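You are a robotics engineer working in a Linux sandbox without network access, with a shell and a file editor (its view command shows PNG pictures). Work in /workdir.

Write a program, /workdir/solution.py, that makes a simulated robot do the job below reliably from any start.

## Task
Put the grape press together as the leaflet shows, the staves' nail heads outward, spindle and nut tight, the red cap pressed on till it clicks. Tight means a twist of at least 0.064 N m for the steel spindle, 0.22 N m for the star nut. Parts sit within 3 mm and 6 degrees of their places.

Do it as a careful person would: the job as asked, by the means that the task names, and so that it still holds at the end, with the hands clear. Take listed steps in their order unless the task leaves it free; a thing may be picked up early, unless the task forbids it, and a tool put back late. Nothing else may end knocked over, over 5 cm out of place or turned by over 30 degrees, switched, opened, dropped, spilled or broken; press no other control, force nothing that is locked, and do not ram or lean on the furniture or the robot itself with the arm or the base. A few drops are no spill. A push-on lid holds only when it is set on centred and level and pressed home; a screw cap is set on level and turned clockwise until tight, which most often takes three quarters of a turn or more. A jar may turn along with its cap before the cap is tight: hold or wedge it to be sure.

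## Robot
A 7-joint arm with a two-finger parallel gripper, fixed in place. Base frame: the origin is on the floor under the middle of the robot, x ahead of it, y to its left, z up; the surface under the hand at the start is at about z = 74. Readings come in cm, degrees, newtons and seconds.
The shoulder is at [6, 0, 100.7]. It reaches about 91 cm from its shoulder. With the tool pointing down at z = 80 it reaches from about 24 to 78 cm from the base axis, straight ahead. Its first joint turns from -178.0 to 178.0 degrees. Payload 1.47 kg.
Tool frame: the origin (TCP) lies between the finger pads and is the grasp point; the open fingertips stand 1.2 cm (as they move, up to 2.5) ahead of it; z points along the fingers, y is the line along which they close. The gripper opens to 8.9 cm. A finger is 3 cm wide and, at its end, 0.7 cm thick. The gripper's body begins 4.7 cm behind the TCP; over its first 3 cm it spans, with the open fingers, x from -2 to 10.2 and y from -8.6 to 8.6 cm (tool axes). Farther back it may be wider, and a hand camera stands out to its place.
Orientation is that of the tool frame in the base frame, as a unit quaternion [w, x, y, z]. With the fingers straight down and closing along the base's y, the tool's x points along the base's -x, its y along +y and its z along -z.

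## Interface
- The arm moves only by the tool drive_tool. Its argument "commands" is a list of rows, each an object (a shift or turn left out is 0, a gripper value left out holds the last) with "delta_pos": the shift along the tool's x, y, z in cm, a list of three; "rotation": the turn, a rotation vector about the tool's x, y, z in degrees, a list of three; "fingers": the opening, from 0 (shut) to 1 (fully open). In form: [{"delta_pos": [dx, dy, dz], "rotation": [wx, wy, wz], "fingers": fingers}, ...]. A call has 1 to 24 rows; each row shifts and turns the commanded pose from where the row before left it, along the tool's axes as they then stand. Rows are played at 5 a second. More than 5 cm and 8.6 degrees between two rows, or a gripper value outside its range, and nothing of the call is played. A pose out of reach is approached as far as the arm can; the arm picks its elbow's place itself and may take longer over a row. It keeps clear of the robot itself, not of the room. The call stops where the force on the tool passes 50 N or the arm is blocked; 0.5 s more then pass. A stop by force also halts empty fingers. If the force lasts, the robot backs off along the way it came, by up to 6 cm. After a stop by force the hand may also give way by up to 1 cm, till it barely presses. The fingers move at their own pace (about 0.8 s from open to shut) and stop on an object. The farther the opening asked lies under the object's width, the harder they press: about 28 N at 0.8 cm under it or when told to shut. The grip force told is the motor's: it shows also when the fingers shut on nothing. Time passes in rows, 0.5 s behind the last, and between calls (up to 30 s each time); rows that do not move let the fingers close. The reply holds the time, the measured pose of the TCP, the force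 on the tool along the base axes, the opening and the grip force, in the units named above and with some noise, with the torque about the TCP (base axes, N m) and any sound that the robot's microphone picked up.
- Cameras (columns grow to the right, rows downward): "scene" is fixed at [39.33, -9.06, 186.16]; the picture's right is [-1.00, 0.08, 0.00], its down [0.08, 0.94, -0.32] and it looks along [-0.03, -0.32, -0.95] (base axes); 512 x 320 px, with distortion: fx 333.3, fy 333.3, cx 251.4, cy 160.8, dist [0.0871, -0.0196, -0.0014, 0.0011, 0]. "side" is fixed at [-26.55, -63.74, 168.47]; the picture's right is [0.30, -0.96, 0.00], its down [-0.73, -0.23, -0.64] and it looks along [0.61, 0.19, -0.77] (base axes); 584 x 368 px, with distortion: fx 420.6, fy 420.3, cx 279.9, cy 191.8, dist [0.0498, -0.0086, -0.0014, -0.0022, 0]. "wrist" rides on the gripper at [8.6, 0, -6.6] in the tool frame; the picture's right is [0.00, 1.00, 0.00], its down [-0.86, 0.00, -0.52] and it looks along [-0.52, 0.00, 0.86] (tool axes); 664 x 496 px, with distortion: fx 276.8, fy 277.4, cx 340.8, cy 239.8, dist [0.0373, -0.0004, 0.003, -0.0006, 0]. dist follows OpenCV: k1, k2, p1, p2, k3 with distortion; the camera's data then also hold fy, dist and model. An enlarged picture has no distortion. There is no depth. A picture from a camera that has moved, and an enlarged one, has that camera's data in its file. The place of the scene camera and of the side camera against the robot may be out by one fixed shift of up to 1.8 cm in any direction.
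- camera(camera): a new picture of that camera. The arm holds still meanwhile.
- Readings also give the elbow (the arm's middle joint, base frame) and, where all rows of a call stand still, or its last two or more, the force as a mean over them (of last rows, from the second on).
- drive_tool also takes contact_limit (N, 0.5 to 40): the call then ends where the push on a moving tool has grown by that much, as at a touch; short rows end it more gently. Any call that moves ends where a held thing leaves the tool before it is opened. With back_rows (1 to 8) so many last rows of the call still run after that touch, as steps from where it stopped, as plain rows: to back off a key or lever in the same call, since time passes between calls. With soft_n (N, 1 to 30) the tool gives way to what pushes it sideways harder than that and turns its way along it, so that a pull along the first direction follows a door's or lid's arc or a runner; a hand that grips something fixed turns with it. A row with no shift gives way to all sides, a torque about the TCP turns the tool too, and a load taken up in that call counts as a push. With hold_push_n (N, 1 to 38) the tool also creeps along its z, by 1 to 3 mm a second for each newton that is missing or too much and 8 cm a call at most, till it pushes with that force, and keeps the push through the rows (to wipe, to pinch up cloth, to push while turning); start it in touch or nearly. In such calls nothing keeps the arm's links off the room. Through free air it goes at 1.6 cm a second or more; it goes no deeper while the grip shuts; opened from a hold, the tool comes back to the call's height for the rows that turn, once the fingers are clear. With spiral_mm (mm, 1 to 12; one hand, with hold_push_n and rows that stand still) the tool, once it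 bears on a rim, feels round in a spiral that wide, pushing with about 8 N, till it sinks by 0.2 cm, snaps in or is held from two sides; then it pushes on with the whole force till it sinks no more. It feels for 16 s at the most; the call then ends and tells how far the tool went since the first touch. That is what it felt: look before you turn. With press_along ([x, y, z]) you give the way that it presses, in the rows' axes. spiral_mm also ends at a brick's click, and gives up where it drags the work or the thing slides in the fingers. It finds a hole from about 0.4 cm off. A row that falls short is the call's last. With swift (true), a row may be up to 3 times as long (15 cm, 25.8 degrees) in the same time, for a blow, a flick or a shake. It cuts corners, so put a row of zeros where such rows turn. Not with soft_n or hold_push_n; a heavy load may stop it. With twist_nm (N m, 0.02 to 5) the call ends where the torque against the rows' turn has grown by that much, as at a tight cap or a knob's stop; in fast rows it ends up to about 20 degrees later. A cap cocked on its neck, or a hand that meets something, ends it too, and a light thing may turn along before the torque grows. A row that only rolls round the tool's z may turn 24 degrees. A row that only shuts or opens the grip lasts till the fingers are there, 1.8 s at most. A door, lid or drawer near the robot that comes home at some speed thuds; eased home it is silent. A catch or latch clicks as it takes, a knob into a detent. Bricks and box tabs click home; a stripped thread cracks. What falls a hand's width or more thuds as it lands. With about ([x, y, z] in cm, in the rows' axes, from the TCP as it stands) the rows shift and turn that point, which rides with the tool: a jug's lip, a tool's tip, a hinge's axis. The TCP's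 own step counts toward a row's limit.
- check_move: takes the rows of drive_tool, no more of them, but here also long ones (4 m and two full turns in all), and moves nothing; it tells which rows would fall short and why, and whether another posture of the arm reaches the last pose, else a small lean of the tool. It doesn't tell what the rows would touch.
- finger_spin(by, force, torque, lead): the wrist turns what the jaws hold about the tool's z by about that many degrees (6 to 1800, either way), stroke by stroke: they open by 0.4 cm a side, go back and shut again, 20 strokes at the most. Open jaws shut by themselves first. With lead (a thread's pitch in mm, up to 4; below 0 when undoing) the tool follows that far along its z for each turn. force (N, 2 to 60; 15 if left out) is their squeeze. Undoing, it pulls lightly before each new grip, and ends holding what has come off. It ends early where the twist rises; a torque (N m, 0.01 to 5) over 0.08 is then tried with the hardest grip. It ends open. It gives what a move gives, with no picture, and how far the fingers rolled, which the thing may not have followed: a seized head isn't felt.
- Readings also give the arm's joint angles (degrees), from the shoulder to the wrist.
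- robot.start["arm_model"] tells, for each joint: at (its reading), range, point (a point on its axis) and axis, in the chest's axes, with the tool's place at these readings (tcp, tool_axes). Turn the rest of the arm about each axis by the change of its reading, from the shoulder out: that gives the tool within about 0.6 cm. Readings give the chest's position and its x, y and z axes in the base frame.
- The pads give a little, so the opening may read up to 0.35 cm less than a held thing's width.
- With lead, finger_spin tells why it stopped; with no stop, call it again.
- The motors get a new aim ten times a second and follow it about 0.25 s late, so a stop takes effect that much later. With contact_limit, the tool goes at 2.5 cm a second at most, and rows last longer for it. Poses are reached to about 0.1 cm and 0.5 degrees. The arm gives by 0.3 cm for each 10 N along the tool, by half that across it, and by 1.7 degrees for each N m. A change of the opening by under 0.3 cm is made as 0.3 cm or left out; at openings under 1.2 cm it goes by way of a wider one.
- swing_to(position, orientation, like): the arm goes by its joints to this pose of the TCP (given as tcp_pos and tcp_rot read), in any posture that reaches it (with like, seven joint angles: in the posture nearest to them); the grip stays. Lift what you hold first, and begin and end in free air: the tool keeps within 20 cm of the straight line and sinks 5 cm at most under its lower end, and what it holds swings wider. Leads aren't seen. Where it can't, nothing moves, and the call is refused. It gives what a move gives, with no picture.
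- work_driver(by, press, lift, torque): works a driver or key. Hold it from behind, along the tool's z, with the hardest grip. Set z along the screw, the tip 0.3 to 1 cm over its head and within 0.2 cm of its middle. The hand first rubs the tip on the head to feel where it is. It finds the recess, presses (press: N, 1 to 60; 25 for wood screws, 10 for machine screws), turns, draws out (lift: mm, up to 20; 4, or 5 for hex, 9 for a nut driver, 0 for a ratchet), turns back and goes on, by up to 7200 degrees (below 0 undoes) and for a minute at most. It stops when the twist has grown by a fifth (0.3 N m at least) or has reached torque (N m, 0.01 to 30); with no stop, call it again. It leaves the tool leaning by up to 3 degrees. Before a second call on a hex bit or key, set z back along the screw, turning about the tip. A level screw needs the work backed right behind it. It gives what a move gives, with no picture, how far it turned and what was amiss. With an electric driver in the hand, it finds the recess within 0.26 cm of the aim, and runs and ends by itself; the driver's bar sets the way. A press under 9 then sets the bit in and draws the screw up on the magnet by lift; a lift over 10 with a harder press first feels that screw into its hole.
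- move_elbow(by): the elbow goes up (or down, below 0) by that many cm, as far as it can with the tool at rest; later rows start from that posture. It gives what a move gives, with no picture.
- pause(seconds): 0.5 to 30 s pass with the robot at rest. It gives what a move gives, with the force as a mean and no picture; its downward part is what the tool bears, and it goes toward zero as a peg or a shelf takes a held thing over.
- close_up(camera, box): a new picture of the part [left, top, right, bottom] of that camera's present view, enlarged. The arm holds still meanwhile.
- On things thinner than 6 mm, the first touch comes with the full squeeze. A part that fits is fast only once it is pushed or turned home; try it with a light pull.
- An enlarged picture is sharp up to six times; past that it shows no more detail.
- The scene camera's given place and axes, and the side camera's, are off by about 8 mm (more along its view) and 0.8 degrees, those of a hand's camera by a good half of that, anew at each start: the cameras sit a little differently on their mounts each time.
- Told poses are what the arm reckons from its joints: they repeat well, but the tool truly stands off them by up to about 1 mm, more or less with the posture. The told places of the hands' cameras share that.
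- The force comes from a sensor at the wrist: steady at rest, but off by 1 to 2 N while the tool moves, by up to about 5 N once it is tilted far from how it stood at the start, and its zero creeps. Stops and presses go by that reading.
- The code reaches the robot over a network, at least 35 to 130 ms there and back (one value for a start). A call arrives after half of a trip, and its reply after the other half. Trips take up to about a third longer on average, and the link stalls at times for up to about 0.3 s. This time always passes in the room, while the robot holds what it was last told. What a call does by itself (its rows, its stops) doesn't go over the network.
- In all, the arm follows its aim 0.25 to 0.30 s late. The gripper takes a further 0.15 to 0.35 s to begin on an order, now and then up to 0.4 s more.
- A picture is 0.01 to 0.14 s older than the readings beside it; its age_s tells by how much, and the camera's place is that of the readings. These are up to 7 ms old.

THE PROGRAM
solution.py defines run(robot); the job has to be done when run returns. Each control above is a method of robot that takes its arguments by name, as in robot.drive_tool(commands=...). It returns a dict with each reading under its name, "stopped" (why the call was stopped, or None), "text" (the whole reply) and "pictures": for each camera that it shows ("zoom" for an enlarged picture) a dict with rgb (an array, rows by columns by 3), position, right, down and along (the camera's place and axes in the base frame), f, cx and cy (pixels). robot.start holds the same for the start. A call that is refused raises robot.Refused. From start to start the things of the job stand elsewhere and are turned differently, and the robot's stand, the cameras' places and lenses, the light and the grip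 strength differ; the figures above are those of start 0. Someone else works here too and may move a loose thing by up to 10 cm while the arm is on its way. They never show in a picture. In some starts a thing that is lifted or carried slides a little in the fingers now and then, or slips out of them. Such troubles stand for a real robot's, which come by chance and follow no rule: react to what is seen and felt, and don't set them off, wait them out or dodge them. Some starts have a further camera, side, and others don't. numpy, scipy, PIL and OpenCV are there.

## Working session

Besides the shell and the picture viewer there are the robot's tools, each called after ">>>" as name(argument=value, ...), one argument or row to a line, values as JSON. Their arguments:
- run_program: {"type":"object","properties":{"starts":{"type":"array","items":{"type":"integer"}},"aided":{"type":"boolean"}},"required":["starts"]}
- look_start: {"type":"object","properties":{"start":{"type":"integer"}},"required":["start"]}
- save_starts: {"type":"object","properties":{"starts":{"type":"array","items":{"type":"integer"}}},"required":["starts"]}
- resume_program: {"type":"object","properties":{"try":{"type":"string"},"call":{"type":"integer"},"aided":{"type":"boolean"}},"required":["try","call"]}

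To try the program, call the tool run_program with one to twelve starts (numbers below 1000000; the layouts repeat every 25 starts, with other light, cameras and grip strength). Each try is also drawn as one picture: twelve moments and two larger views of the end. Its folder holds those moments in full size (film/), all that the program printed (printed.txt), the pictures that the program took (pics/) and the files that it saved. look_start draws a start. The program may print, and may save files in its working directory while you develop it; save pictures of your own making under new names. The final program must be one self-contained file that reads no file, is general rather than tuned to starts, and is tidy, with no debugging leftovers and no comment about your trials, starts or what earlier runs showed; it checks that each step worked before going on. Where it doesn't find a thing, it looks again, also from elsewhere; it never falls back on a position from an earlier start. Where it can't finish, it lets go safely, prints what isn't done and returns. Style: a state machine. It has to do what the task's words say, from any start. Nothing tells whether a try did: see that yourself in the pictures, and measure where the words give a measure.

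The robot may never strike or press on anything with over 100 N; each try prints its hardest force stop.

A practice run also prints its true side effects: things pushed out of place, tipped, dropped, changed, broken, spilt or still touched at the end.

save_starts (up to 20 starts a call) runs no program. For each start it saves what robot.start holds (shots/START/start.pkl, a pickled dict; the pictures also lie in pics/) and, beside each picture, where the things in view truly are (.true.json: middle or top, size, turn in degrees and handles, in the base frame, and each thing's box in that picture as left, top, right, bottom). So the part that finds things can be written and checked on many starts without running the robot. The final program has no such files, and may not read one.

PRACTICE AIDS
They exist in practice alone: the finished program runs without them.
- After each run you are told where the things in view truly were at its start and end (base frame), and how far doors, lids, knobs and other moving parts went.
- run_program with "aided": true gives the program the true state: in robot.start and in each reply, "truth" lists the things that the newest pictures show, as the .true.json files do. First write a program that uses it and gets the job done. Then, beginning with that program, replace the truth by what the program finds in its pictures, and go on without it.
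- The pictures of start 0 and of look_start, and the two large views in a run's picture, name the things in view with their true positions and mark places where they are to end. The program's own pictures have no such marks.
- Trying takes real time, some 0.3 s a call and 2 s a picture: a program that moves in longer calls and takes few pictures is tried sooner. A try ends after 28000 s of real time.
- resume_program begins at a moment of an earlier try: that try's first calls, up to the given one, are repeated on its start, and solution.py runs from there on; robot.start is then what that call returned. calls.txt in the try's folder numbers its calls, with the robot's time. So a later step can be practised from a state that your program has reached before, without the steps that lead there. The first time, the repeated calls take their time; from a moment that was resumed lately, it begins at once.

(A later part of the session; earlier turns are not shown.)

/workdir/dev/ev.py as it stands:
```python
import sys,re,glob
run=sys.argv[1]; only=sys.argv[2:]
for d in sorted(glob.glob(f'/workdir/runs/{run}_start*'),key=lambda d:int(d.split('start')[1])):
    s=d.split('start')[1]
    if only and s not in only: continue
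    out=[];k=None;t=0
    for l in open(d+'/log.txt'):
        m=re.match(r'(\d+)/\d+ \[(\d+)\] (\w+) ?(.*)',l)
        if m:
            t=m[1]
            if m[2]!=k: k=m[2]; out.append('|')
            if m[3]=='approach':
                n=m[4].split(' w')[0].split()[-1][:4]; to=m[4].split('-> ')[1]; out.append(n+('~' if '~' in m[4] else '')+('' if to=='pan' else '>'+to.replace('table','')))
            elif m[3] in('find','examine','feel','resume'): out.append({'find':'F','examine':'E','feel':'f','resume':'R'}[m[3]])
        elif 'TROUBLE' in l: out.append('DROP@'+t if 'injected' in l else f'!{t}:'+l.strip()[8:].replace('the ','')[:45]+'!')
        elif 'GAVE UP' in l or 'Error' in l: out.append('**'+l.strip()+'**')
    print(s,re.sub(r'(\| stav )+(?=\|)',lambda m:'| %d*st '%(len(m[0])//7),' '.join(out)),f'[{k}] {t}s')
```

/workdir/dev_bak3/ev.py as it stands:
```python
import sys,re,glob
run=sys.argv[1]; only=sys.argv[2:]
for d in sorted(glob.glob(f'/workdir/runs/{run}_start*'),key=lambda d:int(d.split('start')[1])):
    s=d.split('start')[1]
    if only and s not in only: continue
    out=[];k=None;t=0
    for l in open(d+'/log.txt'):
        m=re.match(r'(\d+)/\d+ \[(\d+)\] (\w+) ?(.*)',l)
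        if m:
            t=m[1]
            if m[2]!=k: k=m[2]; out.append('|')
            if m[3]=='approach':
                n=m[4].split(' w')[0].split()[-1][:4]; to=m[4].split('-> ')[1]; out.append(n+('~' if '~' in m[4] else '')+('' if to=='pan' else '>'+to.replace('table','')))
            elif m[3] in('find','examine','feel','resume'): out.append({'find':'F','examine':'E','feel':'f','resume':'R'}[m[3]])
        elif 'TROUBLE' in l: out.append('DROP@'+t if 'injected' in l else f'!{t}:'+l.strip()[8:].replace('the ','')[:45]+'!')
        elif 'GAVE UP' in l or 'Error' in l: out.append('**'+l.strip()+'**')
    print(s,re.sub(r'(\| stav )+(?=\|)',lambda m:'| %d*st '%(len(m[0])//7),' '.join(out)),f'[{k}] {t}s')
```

>>> run_program(
  starts=[100,101,102,103,104,105,107,109],
)

```text
start 100: the program ran to its end; ended at 1538 s after 826 calls; force stops 0; side effects: none; picture: runs/030_start100/film.png
truly, at the start (base frame, cm): press pan middle [51.2, -43.7, 78.3], turned -134.0 degrees; oak stave middle [60.5, -13.8, 79.2], turned -135.0 degrees; oak stave middle [64.0, -17.3, 79.2], turned -135.0 degrees; oak stave middle [67.5, -20.9, 79.2], turned -135.0 degrees; oak stave middle [71.1, -24.4, 79.2], turned -135.0 degrees; oak stave middle [74.6, -27.9, 79.2], turned -135.0 degrees; oak stave middle [56.9, -17.3, 79.2], turned -135.0 degrees; oak stave middle [60.5, -20.9, 79.2], turned -135.0 degrees; oak stave middle [64.0, -24.4, 79.2], turned -135.0 degrees; oak stave middle [67.5, -27.9, 79.2], turned -135.0 degrees; oak stave middle [71.1, -31.5, 79.2], turned -135.0 degrees; drain grid middle [33.7, -68.9, 75.7], turned 89.0 degrees; iron hoop middle [42.9, -25.2, 74.7], turned -131.0 degrees; pressing board middle [27.0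, -56.5, 78.0], turned -133.0 degrees; pressing board middle [22.4, -81.0, 78.0], turned -168.0 degrees; thrust plate middle [29.1, -39.1, 74.5], turned -119.0 degrees
truly, at the end (base frame, cm): press pan middle [51.2, -43.7, 78.3], turned -134.0 degrees; oak stave middle [58.8, -44.2, 85.4], turned 47.0 degrees; oak stave middle [55.7, -45.9, 85.4], turned 10.0 degrees; oak stave middle [52.1, -45.4, 85.4], turned -26.0 degrees; oak stave middle [49.5, -43.0, 85.4], turned -62.0 degrees; oak stave middle [79.3, -25.0, 75.9], turned -62.0 degrees; oak stave middle [53.2, -20.2, 74.5], turned -135.0 degrees; oak stave middle [60.4, -40.9, 85.4], turned 82.0 degrees; oak stave middle [59.7, -37.4, 85.4], turned 118.0 degrees; oak stave middle [57.1, -35.0, 85.4], turned 154.0 degrees; oak stave middle [53.6, -34.5, 85.4], turned -170.0 degrees; drain grid middle [54.6, -40.2, 82.7], turned 117.0 degrees; iron hoop middle [42.9, -25.2, 74.7], turned -131.0 degrees; pressing board middle [27.0, -56.5, 78.0], turned -133.0 degrees; pressing board middle [22.4, -81.0, 78.0], turned -168.0 degrees; thrust plate middle [29.1, -39.1, 74.5], turned -119.0 degrees
excess 0.00
Trouble in 'inject': injected
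Trouble in 'prepare': there is no way to grip the stave yet
Trouble in 'inject': injected
Trouble in 'inject': injected
Trouble in 'carry': there is no free way for the arm
Trouble in 'carry': the arm fell short of its aim
Trouble in 'recover': the arm fell short of its aim
Trouble in 'recover': the arm fell short of its aim
Trouble in 'recover': the arm fell short of its aim
Trouble in 'recover': the arm fell short of its aim
Trouble in 'recover': the arm fell short of its aim
Trouble in 'recover': the arm fell short of its aim
Trouble in 'feel': the stave does not go in
Trouble in 'feel': the stave does not go in
Trouble in 'feel': the stave does not go in
Not done: stave, stave
done 10 t 1537.7 real 2673

start 101: the program ran to its end; ended at 2079 s after 1092 calls; force stops 0; side effects: none; picture: runs/030_start101/film.png
truly, at the start (base frame, cm): press pan middle [58.0, 45.8, 78.3], turned -50.0 degrees; oak stave middle [20.7, 54.4, 79.2], turned -27.0 degrees; oak stave middle [23.0, 58.8, 79.2], turned -27.0 degrees; oak stave middle [25.3, 63.2, 79.2], turned -27.0 degrees; oak stave middle [27.6, 67.7, 79.2], turned -27.0 degrees; oak stave middle [29.9, 72.1, 79.2], turned -27.0 degrees; oak stave middle [25.1, 52.1, 79.2], turned -27.0 degrees; oak stave middle [27.4, 56.5, 79.2], turned -27.0 degrees; oak stave middle [29.7, 60.9, 79.2], turned -27.0 degrees; oak stave middle [32.0, 65.4, 79.2], turned -27.0 degrees; oak stave middle [34.3, 69.8, 79.2], turned -27.0 degrees; drain grid middle [81.8, 34.7, 75.7], turned -44.0 degrees; iron hoop middle [35.6, 39.4, 74.7], turned -48.0 degrees; pressing board middle [69.9, 19.9, 78.0], turned -34.0 degrees; pressing board middle [88.3, 19.7, 78.0], turned 31.0 degrees; thrust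 plate middle [49.7, 31.0, 74.5], turned -53.0 degrees
truly, at the end (base frame, cm): press pan middle [52.0, 40.5, 78.3], turned -50.0 degrees; oak stave middle [50.3, 49.9, 85.4], turned 166.0 degrees; oak stave middle [46.7, 49.6, 85.4], turned -158.0 degrees; oak stave middle [53.8, 41.2, 85.4], turned 58.0 degrees; oak stave middle [43.1, 43.9, 85.4], turned -86.0 degrees; oak stave middle [32.1, 75.9, 75.9], turned -35.0 degrees; oak stave middle [53.3, 48.0, 85.4], turned 130.0 degrees; oak stave middle [54.7, 44.7, 85.4], turned 94.0 degrees; oak stave middle [47.5, 38.7, 85.4], turned -14.0 degrees; oak stave middle [44.0, 47.3, 85.4], turned -122.0 degrees; oak stave middle [51.1, 38.9, 85.4], turned 22.0 degrees; drain grid middle [48.9, 44.3, 82.7], turned -34.0 degrees; iron hoop middle [10.0, 64.1, 74.7], turned -90.0 degrees; pressing board middle [69.9, 19.9, 78.0], turned -34.0 degrees; pressing board middle [88.3, 19.7, 78.0], turned 31.0 degrees; thrust plate middle [70.0, 2.0, 74.5], turned -83.0 degrees
excess 0.00
Trouble in 'grasp': it slipped out of the fingers
Trouble in 'inject': injected
Trouble in 'inject': injected
Trouble in 'carry': it slipped out of the fingers
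Trouble in 'carry': it slipped out of the fingers
Trouble in 'prepare': there is no way to grip the stave yet
Trouble in 'inject': injected
Trouble in 'prepare': there is no way to grip the stave yet
Trouble in 'feel': the stave does not go in
Trouble in 'carry': there is no free way for the arm
Trouble in 'carry': there is no free way for the arm
Trouble in 'recover': the arm fell short of its aim
Trouble in 'carry': there is no free way for the arm
Trouble in 'carry': there is no free way for the arm
Trouble in 'carry': there is no free way for the arm
Trouble in 'carry': there is no free way for the arm
Trouble in 'carry': there is no free way for the arm
Trouble in 'carry': there is no free way for the arm
Trouble in 'carry': there is no free way for the arm
Not done: stave
done 11 t 2078.6 real 3334

start 102: the program ran to its end; ended at 1414 s after 681 calls; force stops 0; side effects: none; picture: runs/030_start102/film.png
truly, at the start (base frame, cm): press pan middle [68.0, 2.5, 78.3], turned -95.0 degrees; oak stave middle [47.5, 29.2, 79.2], turned -80.0 degrees; oak stave middle [52.4, 30.0, 79.2], turned -80.0 degrees; oak stave middle [57.4, 30.9, 79.2], turned -80.0 degrees; oak stave middle [62.3, 31.7, 79.2], turned -80.0 degrees; oak stave middle [67.2, 32.6, 79.2], turned -80.0 degrees; oak stave middle [48.3, 24.3, 79.2], turned -80.0 degrees; oak stave middle [53.3, 25.1, 79.2], turned -80.0 degrees; oak stave middle [58.2, 26.0, 79.2], turned -80.0 degrees; oak stave middle [63.1, 26.8, 79.2], turned -80.0 degrees; oak stave middle [68.1, 27.6, 79.2], turned -80.0 degrees; drain grid middle [72.2, -25.0, 75.7], turned -110.0 degrees; iron hoop middle [47.8, 4.9, 74.7], turned -87.0 degrees; pressing board middle [57.9, -21.1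, 78.0], turned -89.0 degrees; pressing board middle [72.4, -41.7, 78.0], turned 128.0 degrees; thrust plate middle [50.4, -29.6, 74.5], turned 12.0 degrees
truly, at the end (base frame, cm): press pan middle [67.9, 2.5, 78.3], turned -95.0 degrees; oak stave middle [74.2, 6.8, 85.4], turned 85.0 degrees; oak stave middle [72.7, 3.6, 85.4], turned 49.0 degrees; oak stave middle [69.7, 1.7, 85.4], turned 13.0 degrees; oak stave middle [62.6, 7.9, 85.4], turned -95.0 degrees; oak stave middle [64.0, 11.2, 85.4], turned -131.0 degrees; oak stave middle [63.4, 4.3, 85.4], turned -59.0 degrees; oak stave middle [73.4, 10.4, 85.4], turned 121.0 degrees; oak stave middle [70.6, 12.7, 85.4], turned 157.0 degrees; oak stave middle [67.1, 13.0, 85.4], turned -167.0 degrees; oak stave middle [66.1, 2.0, 85.4], turned -23.0 degrees; drain grid middle [68.4, 7.4, 82.7], turned -64.0 degrees; iron hoop middle [47.8, 4.9, 74.7], turned -87.0 degrees; pressing board middle [57.9, -21.1, 78.0], turned -89.0 degrees; pressing board middle [72.4, -41.7, 78.0], turned 128.0 degrees; thrust plate middle [50.4, -29.6, 74.5], turned 12.0 degrees
excess 0.01
Trouble in 'inject': injected
Trouble in 'prepare': there is no way to grip the stave yet
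Trouble in 'inject': injected
Trouble in 'inject': injected
Trouble in 'prepare': there is no way to grip the stave yet
The press is put together.
done 12 t 1413.5 real 2456

start 103: the program ran to its end; ended at 1171 s after 606 calls; force stops 0; side effects: none; picture: runs/030_start103/film.png
truly, at the start (base frame, cm): press pan middle [49.7, 42.0, 78.3], turned -52.0 degrees; oak stave middle [19.3, 59.1, 79.2], turned -62.0 degrees; oak stave middle [23.7, 61.4, 79.2], turned -62.0 degrees; oak stave middle [28.1, 63.8, 79.2], turned -62.0 degrees; oak stave middle [32.5, 66.1, 79.2], turned -62.0 degrees; oak stave middle [36.9, 68.5, 79.2], turned -62.0 degrees; oak stave middle [21.6, 54.7, 79.2], turned -62.0 degrees; oak stave middle [26.0, 57.0, 79.2], turned -62.0 degrees; oak stave middle [30.4, 59.4, 79.2], turned -62.0 degrees; oak stave middle [34.8, 61.7, 79.2], turned -62.0 degrees; oak stave middle [39.3, 64.1, 79.2], turned -62.0 degrees; drain grid middle [73.5, 26.4, 75.7], turned -58.0 degrees; iron hoop middle [31.2, 30.3, 74.7], turned -37.0 degrees; pressing board middle [68.1, -0.4, 78.0], turned -28.0 degrees; pressing board middle [82.1, 15.0, 78.0], turned -152.0 degrees; thrust plate middle [61.6, 21.3, 74.5], turned 129.0 degrees
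truly, at the end (base frame, cm): press pan middle [49.7, 42.0, 78.3], turned -52.0 degrees; oak stave middle [52.5, 46.0, 85.4], turned 92.0 degrees; oak stave middle [44.7, 51.3, 85.4], turned -160.0 degrees; oak stave middle [41.9, 49.1, 85.4], turned -124.0 degrees; oak stave middle [40.9, 45.6, 85.4], turned -88.0 degrees; oak stave middle [42.1, 42.3, 85.4], turned -52.0 degrees; oak stave middle [51.2, 49.4, 85.4], turned 128.0 degrees; oak stave middle [48.2, 51.4, 85.4], turned 164.0 degrees; oak stave middle [51.5, 42.6, 85.4], turned 56.0 degrees; oak stave middle [48.7, 40.4, 85.4], turned 20.0 degrees; oak stave middle [45.0, 40.3, 85.4], turned -16.0 degrees; drain grid middle [46.6, 45.8, 82.7], turned -31.0 degrees; iron hoop middle [31.2, 30.3, 74.7], turned -37.0 degrees; pressing board middle [68.1, -0.4, 78.0], turned -28.0 degrees; pressing board middle [82.1, 15.0, 78.0], turned -152.0 degrees; thrust plate middle [61.6, 21.3, 74.5], turned 129.0 degrees
excess 0.01
Trouble in 'inject': injected
Trouble in 'inject': injected
Trouble in 'inject': injected
The press is put together.
done 12 t 1171.3 real 1908

start 104: the program ran to its end; ended at 1296 s after 625 calls; force stops 0; side effects: none; picture: runs/030_start104/film.png
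truly, at the start (base frame, cm): press pan middle [57.5, 6.4, 78.3], turned -94.0 degrees; oak stave middle [47.0, 41.0, 79.2], turned -80.0 degrees; oak stave middle [51.9, 41.9, 79.2], turned -80.0 degrees; oak stave middle [56.8, 42.8, 79.2], turned -80.0 degrees; oak stave middle [61.7, 43.7, 79.2], turned -80.0 degrees; oak stave middle [66.7, 44.6, 79.2], turned -80.0 degrees; oak stave middle [47.9, 36.1, 79.2], turned -80.0 degrees; oak stave middle [52.8, 37.0, 79.2], turned -80.0 degrees; oak stave middle [57.7, 37.9, 79.2], turned -80.0 degrees; oak stave middle [62.6, 38.8, 79.2], turned -80.0 degrees; oak stave middle [67.6, 39.7, 79.2], turned -80.0 degrees; drain grid middle [67.6, -23.6, 75.7], turned -87.0 degrees; iron hoop middle [38.2, 17.5, 74.7], turned -86.0 degrees; pressing board middle [54.7, -19.2, 78.0], turned -157.0 degrees; pressing board middle [56.0, -32.8, 78.0], turned -123.0 degrees; thrust plate middle [39.7, -1.6, 74.5], turned -75.0 degrees
truly, at the end (base frame, cm): press pan middle [57.5, 6.4, 78.3], turned -94.0 degrees; oak stave middle [62.8, 14.4, 85.4], turned 122.0 degrees; oak stave middle [60.0, 16.7, 85.4], turned 158.0 degrees; oak stave middle [56.4, 17.0, 85.4], turned -166.0 degrees; oak stave middle [53.3, 15.1, 85.4], turned -130.0 degrees; oak stave middle [52.1, 11.7, 85.4], turned -94.0 degrees; oak stave middle [63.6, 11.0, 85.4], turned 86.0 degrees; oak stave middle [62.3, 7.7, 85.4], turned 50.0 degrees; oak stave middle [59.2, 5.7, 85.4], turned 14.0 degrees; oak stave middle [55.7, 5.9, 85.4], turned -22.0 degrees; oak stave middle [52.9, 8.2, 85.4], turned -59.0 degrees; drain grid middle [57.9, 11.3, 82.7], turned -41.0 degrees; iron hoop middle [38.2, 17.5, 74.7], turned -86.0 degrees; pressing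 board middle [54.7, -19.2, 78.0], turned -157.0 degrees; pressing board middle [56.0, -32.8, 78.0], turned -123.0 degrees; thrust plate middle [39.7, -1.6, 74.5], turned -75.0 degrees
excess 0.01
Trouble in 'inject': injected
Trouble in 'inject': injected
Trouble in 'inject': injected
The press is put together.
done 12 t 1295.8 real 2170

start 105: the program ran to its end; ended at 3221 s after 1407 calls; force stops 0; side effects: none; picture: runs/030_start105/film.png
truly, at the start (base frame, cm): press pan middle [46.4, 49.7, 78.3], turned -44.0 degrees; oak stave middle [18.6, 57.7, 79.2], turned -45.0 degrees; oak stave middle [22.2, 61.3, 79.2], turned -45.0 degrees; oak stave middle [25.7, 64.8, 79.2], turned -45.0 degrees; oak stave middle [29.2, 68.4, 79.2], turned -45.0 degrees; oak stave middle [32.8, 71.9, 79.2], turned -45.0 degrees; oak stave middle [22.2, 54.2, 79.2], turned -45.0 degrees; oak stave middle [25.7, 57.7, 79.2], turned -45.0 degrees; oak stave middle [29.2, 61.3, 79.2], turned -45.0 degrees; oak stave middle [32.8, 64.8, 79.2], turned -45.0 degrees; oak stave middle [36.3, 68.4, 79.2], turned -45.0 degrees; drain grid middle [68.2, 30.5, 75.7], turned -111.0 degrees; iron hoop middle [28.7, 39.4, 74.7], turned -37.0 degrees; pressing board middle [61.1, 22.0, 78.0], turned -41.0 degrees; pressing board middle [71.9, 7.7, 78.0], turned -132.0 degrees; thrust plate middle [46.0, 28.3, 74.5], turned -65.0 degrees
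truly, at the end (base frame, cm): press pan middle [44.3, 47.4, 78.3], turned -44.0 degrees; oak stave middle [44.8, 54.9, 85.4], turned 136.0 degrees; oak stave middle [46.5, 51.8, 85.4], turned 100.0 degrees; oak stave middle [38.1, 55.9, 85.4], turned -153.0 degrees; oak stave middle [35.6, 53.3, 85.4], turned -116.0 degrees; oak stave middle [35.0, 49.8, 85.4], turned -80.0 degrees; oak stave middle [44.3, 40.7, 77.1], turned 77.0 degrees; oak stave middle [41.6, 56.5, 85.4], turned 172.0 degrees; oak stave middle [43.9, 26.1, 74.5], turned -120.0 degrees; oak stave middle [46.0, 48.2, 85.4], turned 64.0 degrees; oak stave middle [43.5, 45.6, 85.4], turned 28.0 degrees; drain grid middle [40.7, 50.8, 82.7], turned -78.0 degrees; iron hoop middle [70.2, -4.0, 74.7], turned -180.0 degrees; pressing board middle [61.1, 22.0, 78.0], turned -41.0 degrees; pressing board middle [71.9, 7.7, 78.0], turned -132.0 degrees; thrust plate middle [28.2, 36.2, 74.5], turned -35.0 degrees
excess -0.04
Trouble in 'inject': injected
Trouble in 'prepare': there is no way to grip the stave yet
Trouble in 'inject': injected
Trouble in 'prepare': there is no way to grip the stave yet
Trouble in 'inject': injected
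Trouble in 'carry': it slipped out of the fingers
Trouble in 'carry': it slipped out of the fingers
Trouble in 'drag': there is no way to get at the stave
Trouble in 'drag': there is no way to get at the stave
Trouble in 'drag': there is no way to get at the stave
Trouble in 'drag': there is no way to get at the stave
Trouble in 'grasp': the fingers missed the stave
The press is put together.
done 10 t 3220.5 real 4745

start 107: the program ran to its end; ended at 1595 s after 745 calls; force stops 0; side effects: none; picture: runs/030_start107/film.png
truly, at the start (base frame, cm): press pan middle [60.2, -6.5, 78.3], turned -97.0 degrees; oak stave middle [40.3, 24.1, 79.2], turned -86.0 degrees; oak stave middle [45.3, 24.5, 79.2], turned -86.0 degrees; oak stave middle [50.3, 24.9, 79.2], turned -86.0 degrees; oak stave middle [55.3, 25.3, 79.2], turned -86.0 degrees; oak stave middle [60.3, 25.6, 79.2], turned -86.0 degrees; oak stave middle [40.7, 19.1, 79.2], turned -86.0 degrees; oak stave middle [45.7, 19.5, 79.2], turned -86.0 degrees; oak stave middle [50.7, 19.9, 79.2], turned -86.0 degrees; oak stave middle [55.7, 20.3, 79.2], turned -86.0 degrees; oak stave middle [60.7, 20.6, 79.2], turned -86.0 degrees; drain grid middle [59.9, -44.5, 75.7], turned 65.0 degrees; iron hoop middle [35.1, -3.5, 74.7], turned 1.0 degrees; pressing board middle [30.1, -38.2, 78.0], turned 40.0 degrees; pressing board middle [68.7, -31.4, 78.0], turned 23.0 degrees; thrust plate middle [36.1, -16.5, 74.5], turned 2.0 degrees
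truly, at the end (base frame, cm): press pan middle [60.2, -6.5, 78.3], turned -97.0 degrees; oak stave middle [66.5, -2.4, 85.4], turned 83.0 degrees; oak stave middle [65.0, -5.6, 85.4], turned 47.0 degrees; oak stave middle [56.5, 2.2, 85.4], turned -133.0 degrees; oak stave middle [61.9, -7.3, 85.4], turned 11.0 degrees; oak stave middle [58.3, -6.9, 85.4], turned -25.0 degrees; oak stave middle [55.0, -1.0, 85.4], turned -97.0 degrees; oak stave middle [65.9, 1.2, 85.4], turned 119.0 degrees; oak stave middle [55.7, -4.5, 85.4], turned -61.0 degrees; oak stave middle [63.2, 3.6, 85.4], turned 155.0 degrees; oak stave middle [59.7, 4.0, 85.4], turned -169.0 degrees; drain grid middle [60.8, -1.7, 82.7], turned 91.0 degrees; iron hoop middle [35.1, -3.5, 74.7], turned 1.0 degrees; pressing board middle [30.1, -38.2, 78.0], turned 40.0 degrees; pressing board middle [69.3, -37.1, 78.0], turned 32.0 degrees; thrust plate middle [36.1, -16.5, 74.5], turned 2.0 degrees
excess -0.05
Trouble in 'inject': injected
Trouble in 'prepare': there is no way to grip the stave yet
Trouble in 'prepare': there is no way to grip the stave yet
Trouble in 'inject': injected
Trouble in 'prepare': there is no way to grip the stave yet
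Trouble in 'inject': injected
The press is put together.
done 12 t 1595.0 real 2912

start 109: the program ran to its end; ended at 1923 s after 869 calls; force stops 0; side effects: none; picture: runs/030_start109/film.png
truly, at the start (base frame, cm): press pan middle [39.6, 47.7, 78.3], turned -44.0 degrees; oak stave middle [8.6, 60.7, 79.2], turned -47.0 degrees; oak stave middle [12.3, 64.1, 79.2], turned -47.0 degrees; oak stave middle [15.9, 67.5, 79.2], turned -47.0 degrees; oak stave middle [19.6, 71.0, 79.2], turned -47.0 degrees; oak stave middle [23.2, 74.4, 79.2], turned -47.0 degrees; oak stave middle [12.0, 57.1, 79.2], turned -47.0 degrees; oak stave middle [15.7, 60.5, 79.2], turned -47.0 degrees; oak stave middle [19.3, 63.9, 79.2], turned -47.0 degrees; oak stave middle [23.0, 67.3, 79.2], turned -47.0 degrees; oak stave middle [26.6, 70.7, 79.2], turned -47.0 degrees; drain grid middle [65.0, 31.1, 75.7], turned -50.0 degrees; iron hoop middle [21.3, 39.0, 74.7], turned -41.0 degrees; pressing board middle [55.7, 25.5, 78.0], turned -41.0 degrees; pressing board middle [75.1, 20.1, 78.0], turned -1.0 degrees; thrust plate middle [35.1, 20.0, 74.5], turned 166.0 degrees
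truly, at the end (base frame, cm): press pan middle [39.6, 47.7, 78.3], turned -44.0 degrees; oak stave middle [40.1, 55.2, 85.4], turned 136.0 degrees; oak stave middle [41.8, 52.1, 85.4], turned 99.0 degrees; oak stave middle [33.4, 56.2, 85.4], turned -152.0 degrees; oak stave middle [30.9, 53.7, 85.4], turned -116.0 degrees; oak stave middle [38.8, 46.0, 85.4], turned 27.0 degrees; oak stave middle [35.2, 45.4, 85.4], turned -8.0 degrees; oak stave middle [36.9, 56.9, 85.4], turned 172.0 degrees; oak stave middle [30.3, 50.1, 85.4], turned -80.0 degrees; oak stave middle [41.2, 48.6, 85.4], turned 64.0 degrees; oak stave middle [34.4, 72.8, 74.5], turned -153.0 degrees; drain grid middle [36.0, 51.1, 82.7], turned 46.0 degrees; iron hoop middle [21.3, 39.0, 74.7], turned -41.0 degrees; pressing board middle [55.7, 25.5, 78.0], turned -41.0 degrees; pressing board middle [75.1, 20.1, 78.0], turned -1.0 degrees; thrust plate middle [35.1, 20.0, 74.5], turned 166.0 degrees
excess -0.03
Trouble in 'inject': injected
Trouble in 'prepare': there is no way to grip the stave yet
Trouble in 'inject': injected
Trouble in 'prepare': there is no way to grip the stave yet
Trouble in 'inject': injected
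Trouble in 'prepare': there is no way to grip the stave yet
The press is put together.
done 11 t 1923.4 real 3310
```

```bash
cd /workdir/dev; sed -i "s/elif m\[3\] in('find','examine','feel','resume'): out.append({'find':'F',/elif m[3] in('find','examine','feel','resume','drag'): out.append({'drag':'D','find':'F',/" ev.py; python ev.py 030
```

```text
100 | spin f | grid | stav DROP@284 E !312:there is no way to grip stave yet! stav | stav f | 1*st | stav DROP@453 F E stav>89 E stav>0 E stav | 2*st | stav DROP@731 E F E F E F E F E stav>89 f E stav>0 E stav>0 F E stav>89 E stav>0 E stav | 1*st | stav f f !1372:there is no free way for arm! !1374:arm fell short of its aim! !1376:arm fell short of its aim! !1377:arm fell short of its aim! !1378:arm fell short of its aim! !1379:arm fell short of its aim! !1380:arm fell short of its aim! !1380:arm fell short of its aim! f f f f f f f f !1437:stave does not go in! f f f f f f f f !1482:stave does not go in! f f f f f f f f !1528:stave does not go in! [10] 1538s
101 | hoop>0 !86:it slipped out of fingers! E hoop>0 plat>0 nut>0 pan>0 F pan>0 spin | grid | stav DROP@438 F E stav>0 E stav | 1*st | stav f | stav DROP@677 F E stav>0 !750:it slipped out of fingers! F E stav>89 E stav>0 E stav | stav E stav>0 E stav>89 !1070:it slipped out of fingers! E !1102:there is no way to grip stave yet! stav E stav>0 E stav | 1*st | stav DROP@1280 F E !1321:there is no way to grip stave yet! stav>0 E stav | stav>rack E D E stav>rack f E stav | E D E D E D E D E stav>0 E stav | E stav>rack f f f f f f f f !2011:stave does not go in! f f f f f !2051:there is no free way for arm! !2053:there is no free way for arm! !2053:arm fell short of its aim! !2055:there is no free way for arm! !2057:there is no free way for arm! !2058:there is no free way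 for arm! !2060:there is no free way for arm! !2061:there is no free way for arm! !2063:there is no free way for arm! !2065:there is no free way for arm! [11] 2079s
102 | spin | grid | stav DROP@295 F E stav>89 E stav>89 E stav>0 E !522:there is no way to grip stave yet! stav | 2*st | stav DROP@663 F E stav>89 E stav>0 E stav | 2*st | stav DROP@961 E !988:there is no way to grip stave yet! stav | 1*st | E stav>0 E stav | E D E F E stav>rack E stav | [12] 1414s
103 | spin | grid | stav DROP@274 F E stav>0 E stav | 2*st | stav DROP@510 F E stav>89 E stav>0 E stav | 2*st | stav DROP@783 F E stav~>89 E stav>89 E stav>0 E stav f | 3*st | [12] 1171s
104 | spin | grid | stav DROP@290 F E stav>89 E stav>0 E stav | 2*st | stav DROP@589 F E stav>89 E stav>0 E stav | stav E stav | 1*st | stav DROP@920 F E stav>89 E stav>89 E stav>0 E stav | 3*st | [12] 1296s
105 | hoop>0 plat>0 pan>0 spin | grid | stav DROP@364 F E !406:there is no way to grip stave yet! stav | 1*st | stav E stav>0 E stav | stav DROP@638 F E F E F E F E !834:there is no way to grip stave yet! stav | 1*st | stav f | stav>0 DROP@974 E stav>89 E stav>0 E stav !1159:it slipped out of fingers! F E stav f | stav>rack E stav | E stav>89 E stav>0 E stav !1527:it slipped out of fingers! F E D E D E D E D E D E D E D E D E D E stav>89 E stav>0 E stav>89 E **GAVE UP stave** E D !2313:there is no way to get at stave! E D !2338:there is no way to get at stave! E D !2364:there is no way to get at stave! E D !2390:there is no way to get at stave! E D E F E stav>89 !2575:fingers missed stave! E D E F E D E F E D E F E F E D E F **GAVE UP stave** [10] 3220s
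107 | spin | grid | stav DROP@286 F E !326:there is no way to grip stave yet! stav | 2*st | stav E !475:there is no way to grip stave yet! stav E stav>0 DROP@555 F E !595:there is no way to grip stave yet! stav | 2*st | stav DROP@718 F E stav>89 E stav>0 E stav f | E D E D E D E D E D E F E stav>89 E stav | E stav | E stav>0 E stav | [12] 1595s
109 | spin | grid | stav DROP@282 F E !319:there is no way to grip stave yet! stav | 2*st | stav DROP@466 F E !513:there is no way to grip stave yet! stav | stav f | 1*st | stav DROP@646 F E !691:there is no way to grip stave yet! stav>0 E stav | E D E stav>0 E stav | E F E stav>0 E stav | E D E D E D E D E D E D E D E D E D E D E D E D E D E D E D E D **GAVE UP stave** [11] 1923s
```

```bash
cd /workdir/runs; for s in 101 102 107 109 105; do echo == $s; grep -A4 -E "\] drag" 030_start$s/log.txt | grep -E "drag|DRAG|stop" | sed -E 's/stopped in row [0-9]+: //; s/the force on the tool changed[^[]*//; s/ +/ /g' | awk '/ drag/{printf "\n"} {printf "%s", $0}' | cut -c1-260 | head -12; done
```

```text
== 101

1453/2551 [9] drag [27.13 71.38 76.59] z [-0.63 0.77 0. ] DRAG [73. 73. 80. 58. 0. -0.] [ -4.14 -15.45 0. ] to [22.99 55.93 76.59] stop [27.21 70.03 79.77] F [0.5, -0.5, 0.5] M [0.0, 0.07, 0.06] w 0.0
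1626/2758 [10] drag [32.11 44.1 75.13] z [0.59 0.8 0.01] DRAG [60. 51. 78. -0. -0. 0.] [-3.86 -1.04 0. ] to [28.24 43.06 75.13] stop [31.78 44.37 78.15] F [-0.1, -0.2, 1.4] M [-0.02, 0.0, -0.03] w 0.0
1671/2814 [10] drag [32.1 43.99 75.19] z [ 0.56 0.83 -0. ] DRAG [60. 51. 78. 0. 0. 1.] [-3.86 -1.04 0. ] to [28.24 42.96 75.19] stop [31.5 43.92 78.15] F [0.1, -0.3, 1.0] M [0.02, 0.01, -0.03] w 0.0
1714/2884 [10] drag [32.12 43.91 75.09] z [ 0.53 0.85 -0. ] DRAG [60. 51. 78. 0. 0. 0.] [-3.46 -2. 0. ] to [28.65 41.91 75.09] stop [31.76 44.17 78.15] F [-0.2, -0.7, 0.9] M [0.08, -0.02, -0.02] w 0.0
1760/2961 [10] drag [32.11 43.84 75.16] z [0.51 0.86 0. ] DRAG [60. 51. 78. 0. -0. 0.] [-3.86 -1.04 0. ] to [28.25 42.81 75.16] stop [31.75 44.01 77.54] F [0.3, -0.4, 0.8] M [0.03, 0.04, -0.03] w 0.0
== 102

1201/2125 [11] drag [65.35 38.18 75.87] z [-0.47 0.84 -0.26] DRAG [33. 70. 79. 0. -0. -0.] [-16. 0. 0.] to [49.35 38.18 75.87] stop [65.35 38. 79.08] F [0.1, -1.0, 0.6] M [0.15, 0.09, -0.02] w 0.0
== 107

955/1887 [9] drag [47.55 19.55 76.63] z [-0.12 0.99 0. ] DRAG [26. 45. 80. 0. -0. 46.] [-6. 10.39 0. ] to [41.55 29.95 76.63] stop [46.56 19.84 79.59] F [-0.3, 0.1, 0.2] M [-0.04, -0.06, -0.01] w 0.0 stop [45.15 22.54 79.59] F [-0.1, -0.1, 5.3] M [-0.08, -0.08
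1016/2000 [9] drag [47.3 19.86 76.64] z [-0.06 1. 0.02] DRAG [26. 45. 80. 0. -0. 45.] [-6. 10.39 0. ] to [41.3 30.25 76.64] stop [46.3 19.76 79.57] F [-0.6, 0.1, 1.1] M [-0.06, -0.08, -0.01] w 0.0 stop [45.01 21.99 79.57] F [-0.9, -0.5, 1.4] M [-0.07, -0.05, -
1072/2125 [9] drag [47.3 19.64 76.63] z [-0.07 1. 0. ] DRAG [26. 45. 80. 0. -0. 45.] [-6. 10.39 0. ] to [41.3 30.03 76.63] stop [46.33 19.55 79.57] F [-0.3, -0.2, 1.0] M [-0.02, -0.01, -0.01] w 0.0 stop [45.02 21.94 79.57] F [-0.5, -0.3, 1.4] M [-0.02, 0.0, -0
1133/2217 [9] drag [47.14 19.95 76.63] z [-0.07 1. 0. ] DRAG [27. 45. 80. 0. -0. 46.] [-6. 10.39 0. ] to [41.14 30.34 76.63] stop [46.54 20.65 79.58] F [-0.7, 0.3, 1.1] M [-0.08, -0.05, -0.01] w 0.0 stop [46.18 21.36 79.58] F [-0.5, 0.1, 1.2] M [-0.01, -0.04, 
1192/2393 [9] drag [47.35 19.69 76.63] z [-0.06 1. 0. ] DRAG [ 27. 46. 80. -1. -54. -89.] [-6. 10.39 0. ] to [41.35 30.08 76.63] stop [46.67 20.62 79.81] F [-0.6, 0.0, 0.9] M [0.02, -0.01, -0.05] w 0.0
== 109

824/1560 [9] drag [28.59 61.75 74.54] z [0.46 0.89 0. ] DRAG [ 70. 63. 78. 0. -20. -90.] [-11.31 -11.31 0. ] to [17.28 50.44 74.54] stop [28.17 59.14 77.84] F [0.1, 0.0, 0.1] M [0.02, 0.03, 0.03] w 0.0
1176/2312 [11] drag [33.43 69.12 74.57] z [ 0.45 -0.89 -0.02] DRAG [ 69. 73. 78. 20. -40. 45.] [1.04 3.86 0. ] to [34.46 72.99 74.57] stop [32.6 68.32 77.86] F [-0.3, 0.2, 1.2] M [-0.02, 0.03, 0.0] w 0.0
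1227/2404 [11] drag [34.39 73.05 74.55] z [ 0.44 -0.9 0. ] DRAG [ 69. 76. 78. 20. -40. 45.] [-1.73 1. 0. ] to [32.66 74.05 74.55] stop [33.4 71.39 77.88] F [-0.2, -0.2, 1.2] M [-0.01, 0.06, 0.04] w 0.0
1273/2467 [11] drag [32.8 74.08 74.55] z [ 0.44 -0.9 0. ] DRAG [ 70. 77. 78. 20. -40. 45.] [ 1.41 -1.41 0. ] to [34.22 72.67 74.55] stop [31.86 72.44 77.86] F [-0.2, 0.2, 0.7] M [-0.01, -0.02, 0.02] w 0.0
1319/2551 [11] drag [34.18 72.65 74.55] z [ 0.44 -0.9 0. ] DRAG [ 69. 76. 78. 20. -40. 45.] [-1.41 1.41 0. ] to [32.77 74.07 74.55] stop [33.6 70.31 77.86] F [-0.4, 0.2, 1.3] M [-0.04, 0.04, 0.0] w 0.0
1368/2617 [11] drag [32.85 74.13 74.56] z [ 0.44 -0.9 0. ] DRAG [ 70. 77. 78. 20. -40. 45.] [ 1.41 -1.41 0. ] to [34.26 72.72 74.56] stop [31.87 72.54 77.85] F [-0.3, 0.2, 1.0] M [-0.04, 0.02, 0.0] w 0.0
1412/2673 [11] drag [34.34 72.72 74.55] z [ 0.44 -0.9 0. ] DRAG [ 69. 76. 78. 20. -40. 45.] [-1.41 1.41 0. ] to [32.93 74.14 74.55] stop [33.59 70.75 77.88] F [-0.2, -0.2, 0.9] M [-0.01, 0.04, 0.04] w 0.0
1456/2728 [11] drag [32.92 74.17 74.54] z [ 0.44 -0.9 0. ] DRAG [ 70. 77. 78. 20. -40. 45.] [ 1.41 -1.41 0. ] to [34.34 72.76 74.54] stop [31.97 72.57 77.85] F [-0.3, 0.0, 1.0] M [-0.02, 0.02, 0.01] w 0.0
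1504/2785 [11] drag [34.36 72.75 74.55] z [ 0.44 -0.9 0. ] DRAG [ 69. 76. 78. 20. -40. 45.] [-1.41 1.41 0. ] to [32.94 74.17 74.55] stop [33.57 70.82 77.86] F [-0.1, 0.0, 0.5] M [-0.01, 0.01, 0.03] w 0.0
1549/2857 [11] drag [32.94 74.26 74.55] z [ 0.44 -0.9 0. ] DRAG [ 70. 77. 78. 20. -40. 45.] [ 1.41 -1.41 0. ] to [34.35 72.85 74.55] stop [32.02 72.65 77.86] F [-0.4, 0.1, 0.5] M [-0.01, -0.01, 0.03] w 0.0
1596/2932 [11] drag [34.35 72.91 74.54] z [ 0.44 -0.9 0. ] DRAG [ 69. 76. 78. 20. -40. 45.] [-1.73 1. 0. ] to [32.62 73.91 74.54] stop [33.46 71.27 77.86] F [-0.3, 0.2, 0.7] M [-0.03, 0.02, 0.02] w 0.0
== 105

1611/2947 [10] drag [31.71 57.88 75.24] z [-0.71 -0.71 0.03] DRAG [ 67. 62. 79. -1. -40. 91.] [ 0.52 -1.93 0. ] to [32.23 55.95 75.24]
1662/3026 [10] drag [26.42 52.16 75.42] z [0.71 0.7 0.03] DRAG [68. 55. 79. 40. 0. -1.] [-5. -8.66 0. ] to [21.42 43.5 75.42] stop [26.78 51.25 79.04] F [-0.8, 0.1, 1.9] M [-0.24, 0.01, -0.07] w 0.0
1717/3086 [10] drag [25.79 52.41 75.71] z [0.71 0.7 0.01] DRAG [70. 57. 79. 0. 0. 1.] [-5. -8.66 0. ] to [20.79 43.75 75.71]
1772/3175 [10] drag [25.84 52.33 75.8 ] z [0.73 0.67 0.1 ] DRAG [69. 56. 79. 20. 0. -0.] [-5. -8.66 0. ] to [20.84 43.67 75.8 ]
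1833/3235 [10] drag [25.78 52.43 75.69] z [0.71 0.7 0.01] DRAG [70. 57. 79. 0. 0. 1.] [-5. -8.66 0. ] to [20.78 43.77 75.69]
1886/3292 [10] drag [25.81 52.43 75.55] z [0.71 0.7 0.01] DRAG [70. 57. 79. 0. 0. 1.] [-7.07 -7.07 0. ] to [18.73 45.36 75.55]
1940/3355 [10] drag [25.79 52.34 74.58] z [ 0.72 0.7 -0. ] DRAG [ 68. 55. 78. 0. -20. -91.] [-2.83 -2.83 0. ] to [22.96 49.52 74.58] stop [26.46 50.88 77.87] F [-0.5, -0.2, 1.4] M [-0.02, 0.01, -0.01] w 0.0
1995/3414 [10] drag [23.05 49.7 74.59] z [0.71 0.7 0. ] DRAG [ 70. 51. 78. 0. -20. 89.] [1. 1.73 0. ] to [24.05 51.43 74.59] stop [23.67 48.31 77.85] F [-1.4, -0.6, 4.0] M [-0.12, 0.04, -0.02] w 0.0
2042/3465 [10] drag [23.83 50.99 75.16] z [ 0.73 0.69 -0.01] DRAG [ 69. 54. 78. 1. -20. 88.] [-2.07 -7.73 0. ] to [21.76 43.27 75.16] stop [25.35 50.79 77.85] F [-0.9, -0.1, 0.8] M [-0.07, -0.07, -0.02] w 0.0
2313/3762 [10] drag [93.99 2.38 74.57] z [ 0.71 0.71 -0. ]
2338/3793 [10] drag [95.15 4.77 75.39] z [ 0.71 0.71 -0. ]
```

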